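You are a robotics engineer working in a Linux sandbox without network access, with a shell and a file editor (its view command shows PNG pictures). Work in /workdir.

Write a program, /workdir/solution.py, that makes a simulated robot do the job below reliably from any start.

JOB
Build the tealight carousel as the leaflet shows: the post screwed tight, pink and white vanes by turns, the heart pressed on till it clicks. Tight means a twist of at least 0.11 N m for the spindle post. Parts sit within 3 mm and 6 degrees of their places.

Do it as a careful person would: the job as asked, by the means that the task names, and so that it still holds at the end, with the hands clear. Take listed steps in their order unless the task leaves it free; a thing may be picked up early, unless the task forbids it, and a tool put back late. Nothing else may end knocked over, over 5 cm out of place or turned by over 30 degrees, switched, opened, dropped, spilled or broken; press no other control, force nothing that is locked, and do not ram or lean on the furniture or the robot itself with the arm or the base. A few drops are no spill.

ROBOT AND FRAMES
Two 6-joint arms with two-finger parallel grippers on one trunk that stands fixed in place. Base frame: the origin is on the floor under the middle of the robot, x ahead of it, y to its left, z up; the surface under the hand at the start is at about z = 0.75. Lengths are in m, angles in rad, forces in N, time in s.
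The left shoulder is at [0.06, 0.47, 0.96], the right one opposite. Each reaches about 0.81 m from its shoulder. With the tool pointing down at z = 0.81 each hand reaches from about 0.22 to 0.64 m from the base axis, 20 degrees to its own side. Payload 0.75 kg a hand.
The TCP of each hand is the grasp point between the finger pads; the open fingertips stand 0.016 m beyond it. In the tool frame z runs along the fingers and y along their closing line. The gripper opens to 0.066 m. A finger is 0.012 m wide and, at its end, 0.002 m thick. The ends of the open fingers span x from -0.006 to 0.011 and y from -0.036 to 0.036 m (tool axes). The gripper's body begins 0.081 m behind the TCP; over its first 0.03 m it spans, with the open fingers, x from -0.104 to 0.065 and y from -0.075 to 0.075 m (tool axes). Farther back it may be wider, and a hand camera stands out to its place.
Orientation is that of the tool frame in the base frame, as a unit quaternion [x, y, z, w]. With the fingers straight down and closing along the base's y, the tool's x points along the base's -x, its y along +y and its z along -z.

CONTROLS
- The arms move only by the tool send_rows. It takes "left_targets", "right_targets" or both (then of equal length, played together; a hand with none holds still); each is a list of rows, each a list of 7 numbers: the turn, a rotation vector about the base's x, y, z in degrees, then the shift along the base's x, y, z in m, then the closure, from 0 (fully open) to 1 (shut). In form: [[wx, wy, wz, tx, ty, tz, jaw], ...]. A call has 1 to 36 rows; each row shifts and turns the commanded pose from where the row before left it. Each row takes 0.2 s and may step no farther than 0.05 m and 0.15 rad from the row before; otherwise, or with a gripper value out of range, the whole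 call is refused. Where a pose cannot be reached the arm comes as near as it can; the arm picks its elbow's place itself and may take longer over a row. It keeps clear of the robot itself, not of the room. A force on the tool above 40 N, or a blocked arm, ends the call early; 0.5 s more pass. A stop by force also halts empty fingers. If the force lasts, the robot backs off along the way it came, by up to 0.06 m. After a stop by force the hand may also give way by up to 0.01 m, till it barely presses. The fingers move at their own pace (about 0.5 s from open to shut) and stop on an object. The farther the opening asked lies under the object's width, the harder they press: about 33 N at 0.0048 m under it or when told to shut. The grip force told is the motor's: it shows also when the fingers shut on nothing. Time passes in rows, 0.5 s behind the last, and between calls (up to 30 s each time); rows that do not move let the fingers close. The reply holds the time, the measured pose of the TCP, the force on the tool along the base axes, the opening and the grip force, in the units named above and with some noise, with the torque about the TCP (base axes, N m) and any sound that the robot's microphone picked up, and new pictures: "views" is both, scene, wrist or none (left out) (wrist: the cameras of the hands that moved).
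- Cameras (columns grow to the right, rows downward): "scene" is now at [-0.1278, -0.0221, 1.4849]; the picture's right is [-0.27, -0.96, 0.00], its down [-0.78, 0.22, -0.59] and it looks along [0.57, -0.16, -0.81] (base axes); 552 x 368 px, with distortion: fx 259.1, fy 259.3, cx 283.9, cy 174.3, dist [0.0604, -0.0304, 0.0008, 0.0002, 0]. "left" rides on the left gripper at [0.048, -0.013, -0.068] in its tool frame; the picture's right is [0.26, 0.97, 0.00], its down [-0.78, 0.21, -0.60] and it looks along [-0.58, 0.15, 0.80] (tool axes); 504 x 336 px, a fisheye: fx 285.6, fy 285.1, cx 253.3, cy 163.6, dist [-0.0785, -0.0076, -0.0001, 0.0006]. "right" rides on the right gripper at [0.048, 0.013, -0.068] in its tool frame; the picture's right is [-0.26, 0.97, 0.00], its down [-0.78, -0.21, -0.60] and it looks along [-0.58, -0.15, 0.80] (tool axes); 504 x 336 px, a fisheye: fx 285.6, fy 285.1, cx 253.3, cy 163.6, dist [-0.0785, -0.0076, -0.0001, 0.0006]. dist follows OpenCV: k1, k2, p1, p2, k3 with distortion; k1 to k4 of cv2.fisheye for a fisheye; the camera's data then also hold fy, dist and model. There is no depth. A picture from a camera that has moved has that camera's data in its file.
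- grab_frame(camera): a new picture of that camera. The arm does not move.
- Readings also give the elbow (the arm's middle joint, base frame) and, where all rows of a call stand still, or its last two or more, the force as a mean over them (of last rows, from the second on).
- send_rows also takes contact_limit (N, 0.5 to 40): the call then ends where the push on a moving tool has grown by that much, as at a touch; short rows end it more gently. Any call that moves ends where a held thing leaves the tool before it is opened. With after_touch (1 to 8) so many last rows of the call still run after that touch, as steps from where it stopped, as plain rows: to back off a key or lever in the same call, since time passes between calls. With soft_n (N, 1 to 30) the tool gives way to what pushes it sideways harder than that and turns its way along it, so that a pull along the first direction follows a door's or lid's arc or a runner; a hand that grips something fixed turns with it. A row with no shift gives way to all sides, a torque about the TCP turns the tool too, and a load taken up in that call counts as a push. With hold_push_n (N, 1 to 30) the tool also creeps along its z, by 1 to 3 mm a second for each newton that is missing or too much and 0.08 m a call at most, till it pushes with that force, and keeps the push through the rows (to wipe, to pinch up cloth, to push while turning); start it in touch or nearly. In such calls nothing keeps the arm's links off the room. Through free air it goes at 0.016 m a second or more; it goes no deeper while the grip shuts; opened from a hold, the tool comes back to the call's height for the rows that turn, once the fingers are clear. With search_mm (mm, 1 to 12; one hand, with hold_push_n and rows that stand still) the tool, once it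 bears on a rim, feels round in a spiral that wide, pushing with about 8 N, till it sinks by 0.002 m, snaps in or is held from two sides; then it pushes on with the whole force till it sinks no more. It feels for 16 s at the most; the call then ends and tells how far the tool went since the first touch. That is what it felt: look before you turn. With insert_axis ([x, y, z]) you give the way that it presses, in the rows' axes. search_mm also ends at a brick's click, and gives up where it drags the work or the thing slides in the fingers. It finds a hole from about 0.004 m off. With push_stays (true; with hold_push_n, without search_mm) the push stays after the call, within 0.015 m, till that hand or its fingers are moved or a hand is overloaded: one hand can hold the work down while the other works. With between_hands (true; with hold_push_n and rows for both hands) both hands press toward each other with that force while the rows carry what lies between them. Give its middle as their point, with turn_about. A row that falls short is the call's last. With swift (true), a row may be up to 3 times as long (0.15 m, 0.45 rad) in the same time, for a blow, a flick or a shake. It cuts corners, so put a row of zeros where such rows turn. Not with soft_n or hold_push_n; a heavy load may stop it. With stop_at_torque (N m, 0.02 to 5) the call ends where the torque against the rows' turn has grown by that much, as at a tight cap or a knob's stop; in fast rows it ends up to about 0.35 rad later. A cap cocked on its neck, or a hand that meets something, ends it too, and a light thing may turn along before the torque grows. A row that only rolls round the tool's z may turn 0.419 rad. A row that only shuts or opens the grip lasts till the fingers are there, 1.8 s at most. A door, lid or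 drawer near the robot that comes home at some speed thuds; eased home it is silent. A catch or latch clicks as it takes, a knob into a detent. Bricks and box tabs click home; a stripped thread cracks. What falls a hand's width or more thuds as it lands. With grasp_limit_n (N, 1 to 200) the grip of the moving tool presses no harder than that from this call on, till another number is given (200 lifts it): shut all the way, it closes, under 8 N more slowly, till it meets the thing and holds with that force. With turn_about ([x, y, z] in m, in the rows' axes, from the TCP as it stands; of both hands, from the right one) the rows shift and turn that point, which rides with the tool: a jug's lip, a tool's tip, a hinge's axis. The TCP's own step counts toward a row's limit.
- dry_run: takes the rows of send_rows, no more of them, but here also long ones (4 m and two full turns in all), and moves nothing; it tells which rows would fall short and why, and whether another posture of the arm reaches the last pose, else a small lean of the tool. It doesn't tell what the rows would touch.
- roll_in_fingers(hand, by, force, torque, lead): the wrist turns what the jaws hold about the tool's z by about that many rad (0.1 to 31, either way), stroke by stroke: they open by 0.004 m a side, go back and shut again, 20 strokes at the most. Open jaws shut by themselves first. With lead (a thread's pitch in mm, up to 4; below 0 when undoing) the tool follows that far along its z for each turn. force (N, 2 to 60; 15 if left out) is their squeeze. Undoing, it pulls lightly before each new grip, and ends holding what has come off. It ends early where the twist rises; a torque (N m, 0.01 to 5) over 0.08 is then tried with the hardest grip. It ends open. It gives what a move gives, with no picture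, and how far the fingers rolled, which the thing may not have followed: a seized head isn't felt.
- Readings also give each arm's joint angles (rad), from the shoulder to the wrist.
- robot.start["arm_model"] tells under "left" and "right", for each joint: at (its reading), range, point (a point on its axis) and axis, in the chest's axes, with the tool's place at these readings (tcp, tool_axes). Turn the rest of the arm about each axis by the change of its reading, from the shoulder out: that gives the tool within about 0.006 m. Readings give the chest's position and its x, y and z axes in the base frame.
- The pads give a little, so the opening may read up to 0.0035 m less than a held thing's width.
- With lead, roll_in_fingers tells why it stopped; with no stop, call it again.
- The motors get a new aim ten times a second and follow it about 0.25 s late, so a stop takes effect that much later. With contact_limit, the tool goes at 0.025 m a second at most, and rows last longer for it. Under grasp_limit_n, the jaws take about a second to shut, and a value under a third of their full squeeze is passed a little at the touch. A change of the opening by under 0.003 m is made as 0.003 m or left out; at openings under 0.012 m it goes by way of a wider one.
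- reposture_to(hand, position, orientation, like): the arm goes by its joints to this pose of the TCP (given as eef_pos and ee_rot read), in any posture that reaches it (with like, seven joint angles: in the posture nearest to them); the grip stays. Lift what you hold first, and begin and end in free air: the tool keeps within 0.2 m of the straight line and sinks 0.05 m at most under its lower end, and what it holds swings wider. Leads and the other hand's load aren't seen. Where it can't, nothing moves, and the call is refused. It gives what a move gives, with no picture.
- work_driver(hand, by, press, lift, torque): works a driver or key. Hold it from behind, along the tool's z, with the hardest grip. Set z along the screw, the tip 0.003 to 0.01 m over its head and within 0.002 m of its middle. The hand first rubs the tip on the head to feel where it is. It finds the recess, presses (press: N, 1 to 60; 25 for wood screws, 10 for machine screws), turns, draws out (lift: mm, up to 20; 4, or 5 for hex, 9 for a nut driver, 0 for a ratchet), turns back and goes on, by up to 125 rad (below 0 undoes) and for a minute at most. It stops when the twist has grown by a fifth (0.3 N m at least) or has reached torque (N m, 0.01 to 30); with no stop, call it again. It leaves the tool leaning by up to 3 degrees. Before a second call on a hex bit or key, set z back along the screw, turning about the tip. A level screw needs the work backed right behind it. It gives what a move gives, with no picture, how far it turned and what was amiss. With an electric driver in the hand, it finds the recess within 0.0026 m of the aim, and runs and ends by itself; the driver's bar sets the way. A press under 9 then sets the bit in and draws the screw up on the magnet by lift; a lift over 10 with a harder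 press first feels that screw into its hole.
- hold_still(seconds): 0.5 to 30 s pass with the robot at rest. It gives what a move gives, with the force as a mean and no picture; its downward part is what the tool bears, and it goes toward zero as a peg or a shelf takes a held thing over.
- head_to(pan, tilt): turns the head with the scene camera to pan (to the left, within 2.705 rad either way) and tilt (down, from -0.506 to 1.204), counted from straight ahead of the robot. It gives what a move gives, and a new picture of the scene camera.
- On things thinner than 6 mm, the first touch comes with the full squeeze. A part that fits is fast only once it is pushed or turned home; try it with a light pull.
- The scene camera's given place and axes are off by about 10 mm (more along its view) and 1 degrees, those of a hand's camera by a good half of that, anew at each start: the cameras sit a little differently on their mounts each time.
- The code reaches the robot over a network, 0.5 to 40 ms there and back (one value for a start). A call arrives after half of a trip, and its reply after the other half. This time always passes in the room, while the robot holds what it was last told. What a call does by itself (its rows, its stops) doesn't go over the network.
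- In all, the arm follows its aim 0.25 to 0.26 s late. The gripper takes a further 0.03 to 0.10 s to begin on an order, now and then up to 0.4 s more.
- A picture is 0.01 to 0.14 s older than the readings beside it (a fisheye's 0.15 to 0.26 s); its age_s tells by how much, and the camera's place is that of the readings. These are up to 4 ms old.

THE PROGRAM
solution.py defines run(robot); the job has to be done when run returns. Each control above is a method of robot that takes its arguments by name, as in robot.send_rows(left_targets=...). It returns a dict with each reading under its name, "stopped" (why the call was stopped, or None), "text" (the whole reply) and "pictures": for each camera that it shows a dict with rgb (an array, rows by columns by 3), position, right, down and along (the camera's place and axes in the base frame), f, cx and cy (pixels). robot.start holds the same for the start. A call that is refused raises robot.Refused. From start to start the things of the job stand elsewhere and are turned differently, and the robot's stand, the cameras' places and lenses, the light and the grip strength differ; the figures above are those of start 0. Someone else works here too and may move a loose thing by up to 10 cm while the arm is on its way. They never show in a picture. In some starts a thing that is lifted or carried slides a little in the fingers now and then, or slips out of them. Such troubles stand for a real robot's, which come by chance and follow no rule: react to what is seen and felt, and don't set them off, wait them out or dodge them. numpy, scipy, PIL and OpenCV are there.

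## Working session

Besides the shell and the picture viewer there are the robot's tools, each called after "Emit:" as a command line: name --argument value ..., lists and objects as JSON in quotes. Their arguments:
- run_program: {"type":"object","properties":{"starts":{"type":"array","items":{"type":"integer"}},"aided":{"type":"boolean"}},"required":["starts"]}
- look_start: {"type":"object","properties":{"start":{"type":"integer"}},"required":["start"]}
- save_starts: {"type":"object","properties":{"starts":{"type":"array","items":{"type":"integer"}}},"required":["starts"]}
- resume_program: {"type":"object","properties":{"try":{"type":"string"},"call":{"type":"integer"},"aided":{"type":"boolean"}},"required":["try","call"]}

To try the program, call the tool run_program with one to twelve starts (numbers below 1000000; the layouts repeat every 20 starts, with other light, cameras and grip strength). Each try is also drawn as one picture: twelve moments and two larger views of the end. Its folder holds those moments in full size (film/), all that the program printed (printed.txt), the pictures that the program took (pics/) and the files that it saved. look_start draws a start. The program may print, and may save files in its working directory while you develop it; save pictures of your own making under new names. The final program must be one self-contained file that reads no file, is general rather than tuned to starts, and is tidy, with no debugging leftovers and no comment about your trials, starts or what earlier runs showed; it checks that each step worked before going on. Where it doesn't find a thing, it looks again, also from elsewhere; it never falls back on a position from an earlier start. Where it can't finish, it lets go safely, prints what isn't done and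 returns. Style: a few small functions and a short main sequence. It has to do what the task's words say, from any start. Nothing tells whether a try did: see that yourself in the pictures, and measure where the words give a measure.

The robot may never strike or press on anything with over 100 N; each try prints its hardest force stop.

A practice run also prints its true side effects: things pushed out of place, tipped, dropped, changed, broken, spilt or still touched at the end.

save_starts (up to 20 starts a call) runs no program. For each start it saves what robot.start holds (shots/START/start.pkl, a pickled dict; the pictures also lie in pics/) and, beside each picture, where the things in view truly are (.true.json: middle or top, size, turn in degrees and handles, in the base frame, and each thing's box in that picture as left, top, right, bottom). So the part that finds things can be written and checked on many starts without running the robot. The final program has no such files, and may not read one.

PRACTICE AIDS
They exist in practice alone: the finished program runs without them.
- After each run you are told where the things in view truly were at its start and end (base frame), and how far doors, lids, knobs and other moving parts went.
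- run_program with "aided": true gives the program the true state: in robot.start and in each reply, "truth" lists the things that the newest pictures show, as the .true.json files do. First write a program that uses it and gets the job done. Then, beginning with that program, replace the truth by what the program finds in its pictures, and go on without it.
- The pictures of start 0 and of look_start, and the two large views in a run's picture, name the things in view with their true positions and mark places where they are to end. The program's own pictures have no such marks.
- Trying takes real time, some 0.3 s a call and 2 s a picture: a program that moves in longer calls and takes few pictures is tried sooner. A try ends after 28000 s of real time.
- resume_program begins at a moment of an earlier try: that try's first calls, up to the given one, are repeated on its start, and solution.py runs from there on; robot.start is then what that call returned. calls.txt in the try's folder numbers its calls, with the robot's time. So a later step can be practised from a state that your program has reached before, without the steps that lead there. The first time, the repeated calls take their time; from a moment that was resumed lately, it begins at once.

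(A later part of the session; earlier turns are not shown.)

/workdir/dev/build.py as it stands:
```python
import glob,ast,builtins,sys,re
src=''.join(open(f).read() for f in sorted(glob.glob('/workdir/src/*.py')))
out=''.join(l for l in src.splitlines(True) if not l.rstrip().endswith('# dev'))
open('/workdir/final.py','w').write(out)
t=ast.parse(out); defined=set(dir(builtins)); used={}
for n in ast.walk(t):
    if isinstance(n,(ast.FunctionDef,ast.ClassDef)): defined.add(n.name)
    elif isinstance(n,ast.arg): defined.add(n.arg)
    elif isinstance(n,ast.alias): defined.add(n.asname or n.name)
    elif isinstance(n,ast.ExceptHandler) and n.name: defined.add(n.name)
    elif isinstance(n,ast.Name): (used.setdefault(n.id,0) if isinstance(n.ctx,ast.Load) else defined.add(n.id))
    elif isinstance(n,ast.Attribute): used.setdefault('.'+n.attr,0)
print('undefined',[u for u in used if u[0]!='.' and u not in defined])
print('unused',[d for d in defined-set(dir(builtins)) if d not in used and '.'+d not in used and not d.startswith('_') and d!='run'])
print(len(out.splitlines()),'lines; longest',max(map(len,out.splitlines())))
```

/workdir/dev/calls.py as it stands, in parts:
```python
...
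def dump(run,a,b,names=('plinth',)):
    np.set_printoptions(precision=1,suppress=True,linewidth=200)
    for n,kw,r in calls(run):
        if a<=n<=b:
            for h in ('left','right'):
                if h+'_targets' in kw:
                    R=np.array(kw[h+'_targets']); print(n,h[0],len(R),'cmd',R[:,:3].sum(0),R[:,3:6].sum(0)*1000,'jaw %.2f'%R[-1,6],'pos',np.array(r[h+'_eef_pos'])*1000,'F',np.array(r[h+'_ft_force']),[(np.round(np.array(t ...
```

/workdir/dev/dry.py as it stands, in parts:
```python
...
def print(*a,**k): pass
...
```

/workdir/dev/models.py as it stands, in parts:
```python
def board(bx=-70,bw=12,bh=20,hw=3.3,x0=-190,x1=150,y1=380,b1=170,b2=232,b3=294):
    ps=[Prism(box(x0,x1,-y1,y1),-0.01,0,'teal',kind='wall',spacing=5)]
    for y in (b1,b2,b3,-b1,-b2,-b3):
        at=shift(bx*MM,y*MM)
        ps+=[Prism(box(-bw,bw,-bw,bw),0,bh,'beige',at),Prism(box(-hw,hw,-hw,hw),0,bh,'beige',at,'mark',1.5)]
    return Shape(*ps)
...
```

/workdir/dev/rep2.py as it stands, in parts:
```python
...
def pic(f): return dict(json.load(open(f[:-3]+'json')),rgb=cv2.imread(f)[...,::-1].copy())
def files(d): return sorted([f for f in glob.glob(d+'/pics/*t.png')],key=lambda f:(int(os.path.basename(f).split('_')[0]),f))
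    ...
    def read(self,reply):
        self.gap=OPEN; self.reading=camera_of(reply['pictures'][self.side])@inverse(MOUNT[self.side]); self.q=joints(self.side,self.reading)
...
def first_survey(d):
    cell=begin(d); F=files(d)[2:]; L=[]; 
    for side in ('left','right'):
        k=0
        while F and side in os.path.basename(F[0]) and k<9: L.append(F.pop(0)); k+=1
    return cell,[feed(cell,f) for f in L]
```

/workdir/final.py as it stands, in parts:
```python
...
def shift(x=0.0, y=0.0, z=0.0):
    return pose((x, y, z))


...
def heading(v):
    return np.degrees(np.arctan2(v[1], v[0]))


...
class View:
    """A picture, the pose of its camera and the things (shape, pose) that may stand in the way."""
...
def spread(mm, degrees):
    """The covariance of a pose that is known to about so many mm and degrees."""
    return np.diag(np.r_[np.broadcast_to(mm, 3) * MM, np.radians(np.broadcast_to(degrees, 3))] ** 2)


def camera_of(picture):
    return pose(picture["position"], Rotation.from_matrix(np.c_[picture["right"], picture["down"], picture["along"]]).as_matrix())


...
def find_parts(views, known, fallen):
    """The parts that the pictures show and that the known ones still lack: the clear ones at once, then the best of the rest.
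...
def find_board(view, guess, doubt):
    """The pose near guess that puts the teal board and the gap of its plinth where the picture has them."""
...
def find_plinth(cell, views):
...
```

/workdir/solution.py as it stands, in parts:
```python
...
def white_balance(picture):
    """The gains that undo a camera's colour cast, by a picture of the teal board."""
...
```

View /workdir/v/b.png

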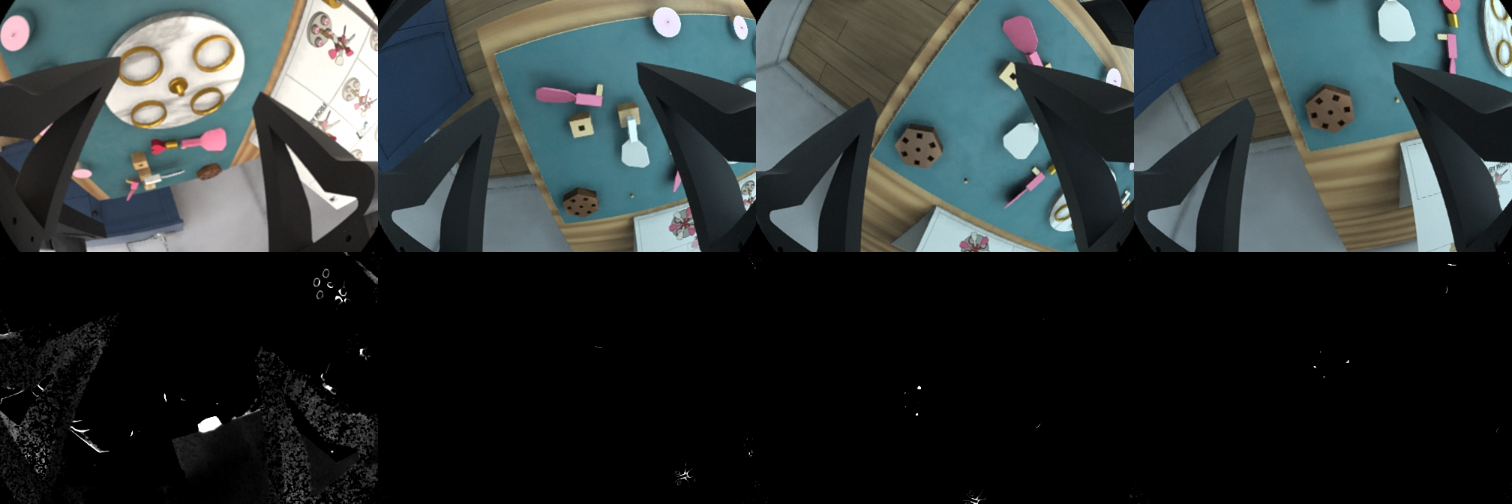

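```bash
cd /workdir; export OMP_NUM_THREADS=1; sed -n 1030,1062p solution.py; sed -n 955,972p solution.py; grep -n "^TEAL" solution.py; nproc; for d in runs/051_* runs/050_* runs/04[0-8]_*; do echo $d $(stat -c %y $d/pics/000_left.png 2>/dev/null | cut -c12-19) $(stat -c %y $d/pics/001_scene.png 2>/dev/null | cut -c12-19) $(stat -c %y $d/film.png | cut -c12-19); done | head -60
cat > /tmp/h145c.py <<'E'
exec(open('/workdir/dev/rep2.py').read())
cell,views=first_survey('runs/051_start145')
for h,a in cell.arms.items(): print(h,a.calibration.gains)
for v in views: print(os.path.basename(v.file),np.round(white_balance(pic(v.file)),3))
E
python /tmp/h145c.py
```

```text
    def look(self, *arms):
        """Takes a picture with each of these hands and tunes their calibration by it."""
        reply = self.robot.send_rows(views="wrist", **{arm.side + "_targets": [[0.0] * 6 + [arm.jaw]] for arm in arms})
        for arm in self.arms.values():
            arm.read(reply)
        return [self.register(arm, reply["pictures"][arm.side]) for arm in arms]

    def register(self, arm, picture):
        known = arm.calibration
        if not known.pictures:
            known.gains = white_balance(picture)
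        view = View(picture, np.eye(4), known.gains)
        if known.pictures < 6 and arm.gap > 0.06:
            known.learn(view, arm.shape, known.lens, (5, 3, 2) if known.pictures else (30, 20, 12, 8, 5, 3, 2))

        def camera(state):
            return known.tool(arm.q, state) @ known.lens(state)

        view.pose = camera(known.state)
        view.screens = [(a.shape, a.pose) for a in self.arms.values()] + [(p.shape, p.pose) for p in self.parts]
        if not known.pictures:
            doubt = known.doubt
            known.learn(view, KIT, camera, (12, 8, 5, 3, 2), find_board(view, np.eye(4), 3 * known.expected(camera)[1]))
            known.doubt = doubt
        found = known.learn(view, BOARD if self.parts else KIT, camera, (16, 12, 8, 5, 3, 2) if known.pictures < 4 else (5, 3, 2))
        view.screens = [(a.shape, a.pose) for a in self.arms.values()]
        known.pictures += found.support > 0.3
        return view

    def survey(self, variety):
        """Pictures of the whole board, beginning with the plinth. With variety they are taken from other places."""
        views = []
class Cell:
    """The two arms and what is known of the things on the board."""

    def __init__(self, robot):
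        self.robot, self.plinth, self.parts = robot, Part(KINDS["plinth"], np.eye(4)), []
        picture = robot.head_to(pan=0.0, tilt=0.9)["pictures"]["scene"]
        view = View(picture, camera_of(picture), white_balance(picture))
        self.base = inverse(find_board(view, shift(0.5, 0, 0.759), spread((70, 100, 0.1), (0.01, 0.01, 8))))
        self.arms = {side: Arm(robot, side, self.base) for side in SHOULDERS}

    def other(self, arm):
        return self.arms["left" if arm.side == "right" else "right"]

    def loose(self, *names):
        return [part for part in self.parts if part.kind.name in names and not part.fitted]

    def fitted(self, *names):
        return [part for part in self.parts if part.kind.name in names and part.fitted]
240:TEALIGHT = Shape(Piece(circle(18.9, 48), 0, 15.9, spacing=4), Piece(circle(18.7, 48), 15.9, 16, "wax", spacing=2.5),
263:TEAL = np.array([0.71, 1.0, 1.013])
751:TEALIGHT_GRASPS = (pinches((0, 0, 6.5), 38, about(0, 20), (0, 12, 24, 34))
1
runs/051_start145 00:00:00 00:00:00 00:00:00
runs/051_start146 00:00:00 00:00:00 00:00:00
runs/051_start147 00:00:00 00:00:00 00:00:00
runs/051_start148 00:00:00 00:00:00 00:00:00
runs/051_start149 00:00:00 00:00:00 00:00:00
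runs/051_start150 00:00:00 00:00:00 00:00:00
runs/051_start151 00:00:00 00:00:00 00:00:00
runs/051_start152 00:00:00 00:00:00 00:00:00
runs/051_start153 00:00:00 00:00:00 00:00:00
runs/051_start154 00:00:00 00:00:00 00:00:00
runs/051_start155 00:00:00 00:00:00 00:00:00
runs/051_start156 00:00:00 00:00:00 00:00:00
runs/050_start144 00:00:00
runs/040_start74 00:00:00
runs/041_start3 00:00:00 00:00:00 00:00:00
runs/042_start86 00:00:00 00:00:00 00:00:00
runs/042_start87 00:00:00 00:00:00 00:00:00
runs/042_start88 00:00:00 00:00:00 00:00:00
runs/042_start89 00:00:00 00:00:00 00:00:00
runs/042_start90 00:00:00 00:00:00 00:00:00
runs/042_start91 00:00:00 00:00:00 00:00:00
runs/042_start92 00:00:00 00:00:00 00:00:00
runs/042_start93 00:00:00 00:00:00 00:00:00
runs/042_start94 00:00:00 00:00:00 00:00:00
runs/042_start95 00:00:00 00:00:00 00:00:00
runs/042_start96 00:00:00 00:00:00 00:00:00
runs/042_start97 00:00:00 00:00:00 00:00:00
runs/043_start100 00:00:00 00:00:00 00:00:00
runs/043_start101 00:00:00 00:00:00 00:00:00
runs/043_start102 00:00:00 00:00:00 00:00:00
runs/043_start103 00:00:00 00:00:00 00:00:00
runs/043_start104 00:00:00 00:00:00 00:00:00
runs/043_start105 00:00:00 00:00:00 00:00:00
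runs/043_start106 00:00:00 00:00:00 00:00:00
runs/043_start107 00:00:00 00:00:00 00:00:00
runs/043_start108 00:00:00 00:00:00 00:00:00
runs/043_start109 00:00:00 00:00:00 00:00:00
runs/043_start98 00:00:00 00:00:00 00:00:00
runs/043_start99 00:00:00 00:00:00 00:00:00
runs/044_start20 00:00:00 00:00:00 00:00:00
runs/044_start21 00:00:00 00:00:00 00:00:00
runs/044_start22 00:00:00 00:00:00 00:00:00
runs/045_start20 00:00:00 00:00:00 00:00:00
runs/045_start21 00:00:00 00:00:00 00:00:00
runs/046_start110 00:00:00 00:00:00 00:00:00
runs/046_start111 00:00:00 00:00:00 00:00:00
runs/046_start112 00:00:00 00:00:00 00:00:00
runs/046_start113 00:00:00 00:00:00 00:00:00
runs/046_start114 00:00:00 00:00:00 00:00:00
runs/046_start115 00:00:00 00:00:00 00:00:00
runs/046_start116 00:00:00 00:00:00 00:00:00
runs/046_start117 00:00:00 00:00:00 00:00:00
runs/046_start118 00:00:00 00:00:00 00:00:00
runs/046_start119 00:00:00 00:00:00 00:00:00
runs/046_start120 00:00:00 00:00:00 00:00:00
runs/046_start126 00:00:00 00:00:00 00:00:00
runs/047_start114 00:00:00 00:00:00 00:00:00
runs/047_start121 00:00:00 00:00:00 00:00:00
runs/047_start122 00:00:00 00:00:00 00:00:00
runs/047_start123 00:00:00 00:00:00 00:00:00
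left [1.021 1.012 1.   ]
right [1.073 1.058 1.   ]
006_left.png [1.021 1.012 1.   ]
009_left.png [1.052 1.014 1.   ]
012_left.png [1.005 1.013 1.   ]
014_left.png [1.014 1.013 1.   ]
017_left.png [1.029 1.015 1.   ]
019_left.png [1.021 1.013 1.   ]
022_left.png [1.013 1.012 1.   ]
024_left.png [1.012 1.011 1.   ]
027_left.png [1.024 1.01  1.   ]
032_right.png [1.073 1.058 1.   ]
035_right.png [1.12  1.062 1.   ]
038_right.png [1.    1.175 1.133]
040_right.png [1.243 1.069 1.   ]
043_right.png [1.236 1.069 1.   ]
045_right.png [1.217 1.066 1.   ]
048_right.png [1.    1.17  1.119]
050_right.png [1.226 1.066 1.   ]
053_right.png [1.    1.189 1.146]
```

```bash
cd /workdir; export OMP_NUM_THREADS=1; ls -l --time-style=full-iso /tmp/solution_0*.py | awk '{print $7,$9}' | cut -c1-8,19- | tail -14; ls runs/051_start150/pics/*.png | wc -l; cat > /tmp/wb.py <<'E'
import numpy as np, cv2, glob, os, pickle,re
TEAL = np.array([0.71, 1.0, 1.013])
def cand(f):
    rgb = cv2.GaussianBlur(cv2.imread(f)[...,::-1].astype(np.float32), (0, 0), 1.5).reshape(-1, 3)[::5] + 1
    tints = rgb / rgb[:, 1:2]
    return tints[np.all(np.abs(tints - TEAL) < 0.2, 1) & (rgb[:, 1] > 50) & (rgb[:, 1] < 230)]
def g(board):
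    gains = TEAL / np.median(board, 0); return gains/gains[1]
def old(b): return g(np.vstack([b,TEAL]))
def new(b,q=10,w=0.1):
    b=np.vstack([b,TEAL]); return g(b[b[:,0]<np.percentile(b[:,0],q)+w])
out=[];seen=set()
for d in sorted(glob.glob('runs/0[345]*_start*'),reverse=True):
    s=d.split('start')[1]
    if s in seen or not os.path.exists(d+'/pics/001_scene.png'): continue
    F=sorted(glob.glob(d+'/pics/*t.png'),key=lambda f:(int(os.path.basename(f).split('_')[0]),f))[2:]
    if len(F)<18: continue
    seen.add(s)
    for side in ('left','right'):
        L=[f for f in F if side in os.path.basename(f)][:7]
        C=[cand(f) for f in L]
        out.append((s,side,C[0],np.median([new(c) for c in C],0),np.median([old(c) for c in C],0)))
    c=cand(d+'/pics/001_scene.png'); out.append((s,'scene',c,new(c),old(c)))
pickle.dump(out,open('/tmp/wb.pkl','wb'))
print(len(seen),'starts')
for name,fn in (('old',old),('q10 .1',new),('q20 .1',lambda b:new(b,20,.1)),('q10 .12',lambda b:new(b,10,.12)),('q5 .12',lambda b:new(b,5,.12))):
    e=np.array([np.abs(fn(c)-ref).max() for s,side,c,ref,_ in out if side!='scene'])
    dlt=np.array([np.abs(fn(c)-old(c)).max() for s,side,c,ref,_ in out if side!='scene'])
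    print(name,'err',np.round(np.percentile(e,[50,90,99,100]),3),'change',np.round(np.percentile(dlt,[50,90,97,100]),3))
for s,side,c,ref,refo in out:
    if np.abs(new(c)-old(c)).max()>0.015 or np.abs(new(c)-ref).max()>0.04: print(s,side,len(c),'old',np.round(old(c),3),'new',np.round(new(c),3),'ref',np.round(ref,3),np.round(refo,3))
E
time timeout 250 python /tmp/wb.py
```

```text
19:23:19 /tmp/solution_039.py
22:40:58 /tmp/solution_043.py
01:03:18 /tmp/solution_046.py
02:20:34 /tmp/solution_047.py
03:20:08 /tmp/solution_049.py
04:18:40 /tmp/solution_051.py
214
116 starts
old err [0.004 0.009 0.019 0.184] change [0. 0. 0. 0.]
q10 .1 err [0.004 0.012 0.017 0.023] change [0.004 0.006 0.006 0.181]
q20 .1 err [0.004 0.011 0.018 0.023] change [0.004 0.005 0.006 0.18 ]
q10 .12 err [0.004 0.01  0.018 0.022] change [0.003 0.004 0.005 0.18 ]
q5 .12 err [0.004 0.011 0.017 0.023] change [0.004 0.005 0.005 0.18 ]
155 scene 1962 old [1.032 1.    0.923] new [1.057 1.    0.921] ref [1.057 1.    0.921] [1.032 1.    0.923]
150 scene 1908 old [0.967 1.    1.018] new [0.982 1.    1.018] ref [0.982 1.    1.018] [0.967 1.    1.018]
148 scene 1787 old [0.983 1.    1.02 ] new [0.998 1.    1.019] ref [0.998 1.    1.019] [0.983 1.    1.02 ]
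147 scene 2132 old [1.02 1.   0.98] new [1.05  1.    0.979] ref [1.05  1.    0.979] [1.02 1.   0.98]
146 scene 1780 old [0.95  1.    1.039] new [0.966 1.    1.039] ref [0.966 1.    1.039] [0.95  1.    1.039]
145 right 16804 old [1.01  1.    0.945] new [1.191 1.    0.934] ref [1.193 1.    0.933] [1.058 1.    0.942]
144 scene 2074 old [0.998 1.    0.992] new [1.032 1.    0.992] ref [1.032 1.    0.992] [0.998 1.    0.992]
141 scene 2407 old [1.015 1.    1.001] new [1.03  1.    0.999] ref [1.03  1.    0.999] [1.015 1.    1.001]
138 scene 1870 old [0.958 1.    1.004] new [0.973 1.    1.003] ref [0.973 1.    1.003] [0.958 1.    1.004]
137 scene 23198 old [0.835 1.    0.941] new [1.149 1.    0.929] ref [1.149 1.    0.929] [0.835 1.    0.941]
134 scene 1913 old [0.999 1.    0.993] new [1.015 1.    0.991] ref [1.015 1.    0.991] [0.999 1.    0.993]
128 scene 1981 old [1.045 1.    0.954] new [1.064 1.    0.953] ref [1.064 1.    0.953] [1.045 1.    0.954]
127 scene 12010 old [0.796 1.    0.913] new [1.104 1.    0.916] ref [1.104 1.    0.916] [0.796 1.    0.913]
121 scene 1531 old [0.945 1.    1.02 ] new [0.961 1.    1.02 ] ref [0.961 1.    1.02 ] [0.945 1.    1.02 ]
126 scene 2287 old [0.986 1.    1.006] new [1.01  1.    1.006] ref [1.01  1.    1.006] [0.986 1.    1.006]
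119 scene 2215 old [1.013 1.    0.972] new [1.033 1.    0.971] ref [1.033 1.    0.971] [1.013 1.    0.972]
117 scene 2522 old [1.044 1.    0.953] new [1.062 1.    0.952] ref [1.062 1.    0.952] [1.044 1.    0.953]
116 scene 2556 old [1.001 1.    0.997] new [1.02  1.    0.996] ref [1.02  1.    0.996] [1.001 1.    0.997]
113 scene 1627 old [0.984 1.    0.999] new [1.003 1.    0.997] ref [1.003 1.    0.997] [0.984 1.    0.999]
21 scene 1622 old [0.993 1.    1.   ] new [1.014 1.    0.999] ref [1.014 1.    0.999] [0.993 1.    1.   ]
22 scene 1738 old [0.965 1.    1.011] new [0.983 1.    1.01 ] ref [0.983 1.    1.01 ] [0.965 1.    1.011]
98 scene 1916 old [0.991 1.    1.004] new [1.006 1.    1.003] ref [1.006 1.    1.003] [0.991 1.    1.004]
108 scene 1680 old [0.979 1.    0.985] new [0.994 1.    0.984] ref [0.994 1.    0.984] [0.979 1.    0.985]
107 scene 1605 old [0.982 1.    0.978] new [1.006 1.    0.977] ref [1.006 1.    0.977] [0.982 1.    0.978]
106 scene 1948 old [0.998 1.    1.   ] new [1.013 1.    0.999] ref [1.013 1.    0.999] [0.998 1.    1.   ]
105 scene 1851 old [0.977 1.    1.047] new [0.996 1.    1.047] ref [0.996 1.    1.047] [0.977 1.    1.047]
102 scene 1833 old [1.    1.    0.984] new [1.02  1.    0.983] ref [1.02  1.    0.983] [1.    1.    0.984]
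101 scene 1579 old [0.96 1.   1.01] new [0.985 1.    1.01 ] ref [0.985 1.    1.01 ] [0.96 1.   1.01]
96 scene 2109 old [1.018 1.    0.981] new [1.038 1.    0.981] ref [1.038 1.    0.981] [1.018 1.    0.981]
92 scene 2497 old [1.002 1.    1.   ] new [1.017 1.    0.999] ref [1.017 1.    0.999] [1.002 1.    1.   ]
91 scene 2256 old [1.012 1.    0.988] new [1.038 1.    0.987] ref [1.038 1.    0.987] [1.012 1.    0.988]
90 scene 2013 old [0.998 1.    1.004] new [1.02  1.    1.004] ref [1.02  1.    1.004] [0.998 1.    1.004]
88 scene 1666 old [0.989 1.    1.006] new [1.008 1.    1.005] ref [1.008 1.    1.005] [0.989 1.    1.006]
87 scene 2080 old [0.962 1.    1.024] new [0.977 1.    1.023] ref [0.977 1.    1.023] [0.962 1.    1.024]
86 scene 1885 old [0.97 1.   1.  ] new [0.985 1.    0.999] ref [0.985 1.    0.999] [0.97 1.   1.  ]
78 scene 1915 old [0.976 1.    0.994] new [0.994 1.    0.993] ref [0.994 1.    0.993] [0.976 1.    0.994]
71 scene 2442 old [1.004 1.    1.024] new [1.02  1.    1.023] ref [1.02  1.    1.023] [1.004 1.    1.024]
68 scene 1682 old [0.995 1.    0.983] new [1.018 1.    0.982] ref [1.018 1.    0.982] [0.995 1.    0.983]
67 scene 1456 old [0.945 1.    1.038] new [0.963 1.    1.036] ref [0.963 1.    1.036] [0.945 1.    1.038]
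65 scene 2421 old [0.991 1.    0.984] new [1.009 1.    0.983] ref [1.009 1.    0.983] [0.991 1.    0.984]
61 scene 2007 old [0.987 1.    0.967] new [1.004 1.    0.965] ref [1.004 1.    0.965] [0.987 1.    0.967]
60 scene 1694 old [0.971 1.    0.975] new [0.986 1.    0.973] ref [0.986 1.    0.973] [0.971 1.    0.975]
58 scene 1846 old [0.978 1.    0.983] new [0.994 1.    0.982] ref [0.994 1.    0.982] [0.978 1.    0.983]
55 scene 2247 old [0.992 1.    0.967] new [1.007 1.    0.966] ref [1.007 1.    0.966] [0.992 1.    0.967]
54 scene 2331 old [1.034 1.    0.966] new [1.057 1.    0.965] ref [1.057 1.    0.965] [1.034 1.    0.966]
51 scene 2184 old [1.006 1.    0.984] new [1.023 1.    0.983] ref [1.023 1.    0.983] [1.006 1.    0.984]
50 scene 1961 old [1.012 1.    0.991] new [1.04 1.   0.99] ref [1.04 1.   0.99] [1.012 1.    0.991]
48 scene 1732 old [0.992 1.    1.007] new [1.007 1.    1.006] ref [1.007 1.    1.006] [0.992 1.    1.007]
44 scene 2340 old [0.936 1.    1.071] new [0.982 1.    1.073] ref [0.982 1.    1.073] [0.936 1.    1.071]
real	0m33.169s
user	0m27.876s
sys	0m4.215s
```

```bash
cd /workdir; export OMP_NUM_THREADS=1; F=$(grep -l "def white_balance" src/*.py); echo $F; python - "$F" <<'E'
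import sys
f=sys.argv[1]; s=open(f).read()
old='''    """The gains that undo a camera's colour cast, by a picture of the teal board."""
'''
new='''    """The gains that undo a camera's colour cast, by a picture of the teal board.

    Under a strong blue-green cast grey things pass for teal as well. The board is then the least red of them.
    """
'''
assert old in s; s=s.replace(old,new)
old='''    board = tints[np.all(np.abs(tints - TEAL) < 0.2, 1) & (rgb[:, 1] > 50) & (rgb[:, 1] < 230)]
    gains = TEAL / np.median(np.vstack([board, TEAL]), 0)
'''
new='''    board = np.vstack([tints[np.all(np.abs(tints - TEAL) < 0.2, 1) & (rgb[:, 1] > 50) & (rgb[:, 1] < 230)], TEAL])
    usual, least_red = np.median(board, 0), np.median(board[board[:, 0] < np.percentile(board[:, 0], 10) + 0.1], 0)
    gains = TEAL / (least_red if usual[0] - least_red[0] > 0.04 else usual)
'''
assert old in s; open(f,'w').write(s.replace(old,new))
E
python dev/build.py; diff final.py /tmp/solution_051.py; cat > /tmp/chk.py <<'E'
exec(open('/workdir/dev/rep2.py').read())
import importlib.util
def load(n,p):
    s=importlib.util.spec_from_file_location(n,p); m=importlib.util.module_from_spec(s); s.loader.exec_module(m); return m
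A,B=load('a','/tmp/solution_051.py'),load('b','/workdir/final.py')
for d in sorted(glob.glob('runs/051_start*')):
    F=files(d)[2:]; P=[d+'/pics/001_scene.png']+[f for side in('left','right') for f in [f for f in F if side in os.path.basename(f)][:1]]
    print(d,[bool(np.array_equal(A.white_balance(pic(f)),B.white_balance(pic(f)))) for f in P])
for d in glob.glob('runs/04[79]_start1[23]7'):
    p=pic(d+'/pics/001_scene.png')
    for m in (A,B):
        at=m.find_board(m.View(p,m.camera_of(p),m.white_balance(p)),m.shift(0.5,0,0.759),m.spread((70,100,0.1),(0.01,0.01,8)))
        print(d,m.__name__,np.round(at[:3,3],4),round(m.heading(at[:3,0]),1))
cell,views=first_survey('runs/051_start145'); cell.parts=[cell.plinth]; find_plinth(cell,views)
print(cell.arms['right'].calibration.gains)
for p in find_parts(views,cell.parts,False): print(p.kind.name,np.round(p.middle+[0.490,0.036,0.759],3))
E
timeout 120 python /tmp/chk.py
```

```text
src/c_vision.py
undefined []
unused []
1843 lines; longest 130
267,270c267
<     """The gains that undo a camera's colour cast, by a picture of the teal board.
< 
<     Under a strong blue-green cast grey things pass for teal as well. The board is then the least red of them.
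<     """
---
>     """The gains that undo a camera's colour cast, by a picture of the teal board."""
273,275c270,271
<     board = np.vstack([tints[np.all(np.abs(tints - TEAL) < 0.2, 1) & (rgb[:, 1] > 50) & (rgb[:, 1] < 230)], TEAL])
<     usual, least_red = np.median(board, 0), np.median(board[board[:, 0] < np.percentile(board[:, 0], 10) + 0.1], 0)
<     gains = TEAL / (least_red if usual[0] - least_red[0] > 0.04 else usual)
---
>     board = tints[np.all(np.abs(tints - TEAL) < 0.2, 1) & (rgb[:, 1] > 50) & (rgb[:, 1] < 230)]
>     gains = TEAL / np.median(np.vstack([board, TEAL]), 0)
runs/051_start145 [True, True, False]
runs/051_start146 [True, True, True]
runs/051_start147 [True, True, True]
runs/051_start148 [True, True, True]
runs/051_start149 [True, True, True]
runs/051_start150 [True, True, True]
runs/051_start151 [True, True, True]
runs/051_start152 [True, True, True]
runs/051_start153 [True, True, True]
runs/051_start154 [True, True, True]
runs/051_start155 [True, True, True]
runs/051_start156 [True, True, True]
runs/047_start127 a [ 0.532 -0.015  0.759] 1.0
runs/047_start127 b [ 0.534 -0.022  0.759] 1.4
runs/049_start137 a [0.48  0.097 0.759] 0.2
runs/049_start137 b [0.48  0.102 0.759] 0.6
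[1.274 1.07  1.   ]
post [0.58  0.187 0.828]
hub [ 0.57  -0.294  0.769]
heart [ 0.467 -0.106  0.767]
pink vane [ 0.538 -0.123  0.772]
pink vane [0.456 0.269 0.782]
pink vane [ 0.375 -0.263  0.771]
white vane [0.557 0.324 0.772]
white vane [ 0.456 -0.196  0.781]
white vane [0.437 0.181 0.771]
tealight [0.339 0.155 0.77 ]
tealight [0.35  0.081 0.77 ]
tealight [0.317 0.016 0.77 ]
tealight [ 0.309 -0.125  0.77 ]
```

```bash
cd /workdir; cp final.py solution.py; cp final.py /tmp/solution_052.py; cp -r src /tmp/src_052; python -m py_compile solution.py && echo ok; grep -n "open(\|truth\|pickle\|imwrite" solution.py
```

```text
ok
```

Emit:
run_program --starts '[145]'

```text
start 145: the program ran to its end; ended at 2092 s after 1010 calls; force stops 0; side effects: none; picture: runs/052_start145/film.png
truly, at the start (base frame, m): pink tealight middle [0.339, 0.154, 0.77], turned 87.0 degrees; pink tealight middle [0.35, 0.08, 0.77], turned -90.0 degrees; pink tealight middle [0.317, 0.015, 0.77], turned -30.0 degrees; pink tealight middle [0.309, -0.126, 0.77], turned -156.0 degrees; rotor hub middle [0.57, -0.294, 0.768], turned -153.0 degrees; pink vane middle [0.537, -0.124, 0.77], turned -5.0 degrees; white vane middle [0.437, 0.179, 0.77], turned 8.0 degrees; pink vane middle [0.456, 0.267, 0.78], turned 0.0 degrees; white vane middle [0.456, -0.197, 0.78], turned 0.0 degrees; pink vane middle [0.375, -0.263, 0.77], turned -112.0 degrees; white vane middle [0.558, 0.322, 0.77], turned -165.0 degrees; spindle post middle [0.58, 0.185, 0.828], turned -90.0 degrees; heart finial middle [0.467, -0.107, 0.767], turned -94.0 degrees; carousel kit board middle [0.47, 0.035, 0.764], turned -90.0 degrees; carousel plinth middle [0.49, 0.035, 0.775], turned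 -90.0 degrees
truly, at the end (base frame, m): pink tealight middle [0.453, -0.003, 0.786], turned 143.0 degrees; pink tealight middle [0.453, 0.073, 0.786], turned -77.0 degrees; pink tealight middle [0.529, 0.073, 0.786], turned 1.0 degrees; pink tealight middle [0.528, -0.002, 0.786], turned -123.0 degrees; rotor hub middle [0.491, 0.035, 0.887], turned -42.0 degrees; pink vane middle [0.436, 0.017, 0.895], turned -162.0 degrees; white vane middle [0.448, 0.074, 0.895], turned 138.0 degrees; pink vane middle [0.502, 0.091, 0.896], turned 78.0 degrees; white vane middle [0.545, 0.053, 0.897], turned 18.0 degrees; pink vane middle [0.533, -0.003, 0.897], turned -42.0 degrees; white vane middle [0.479, -0.021, 0.896], turned -102.0 degrees; spindle post middle [0.491, 0.035, 0.849], turned -95.0 degrees; heart finial middle [0.491, 0.035, 0.923], turned 91.0 degrees
Trouble with room round the plinth: the white vane has not stayed where it was put
The carousel is built.
```

View /workdir/runs/052_start145/film.png

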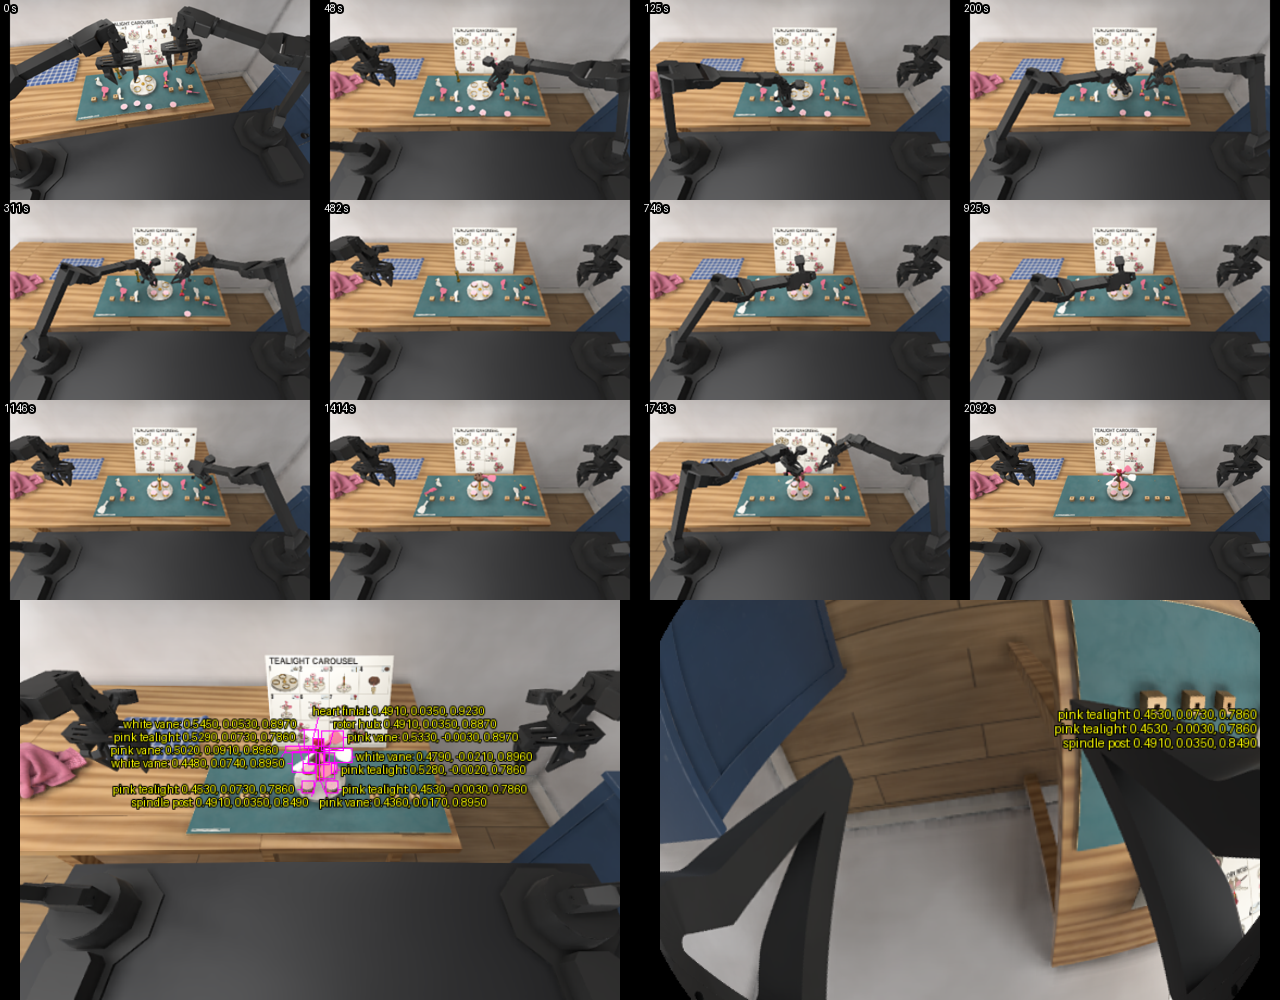

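```bash
cd /workdir; cmp solution.py /tmp/solution_052.py && echo same
```

```text
same
```

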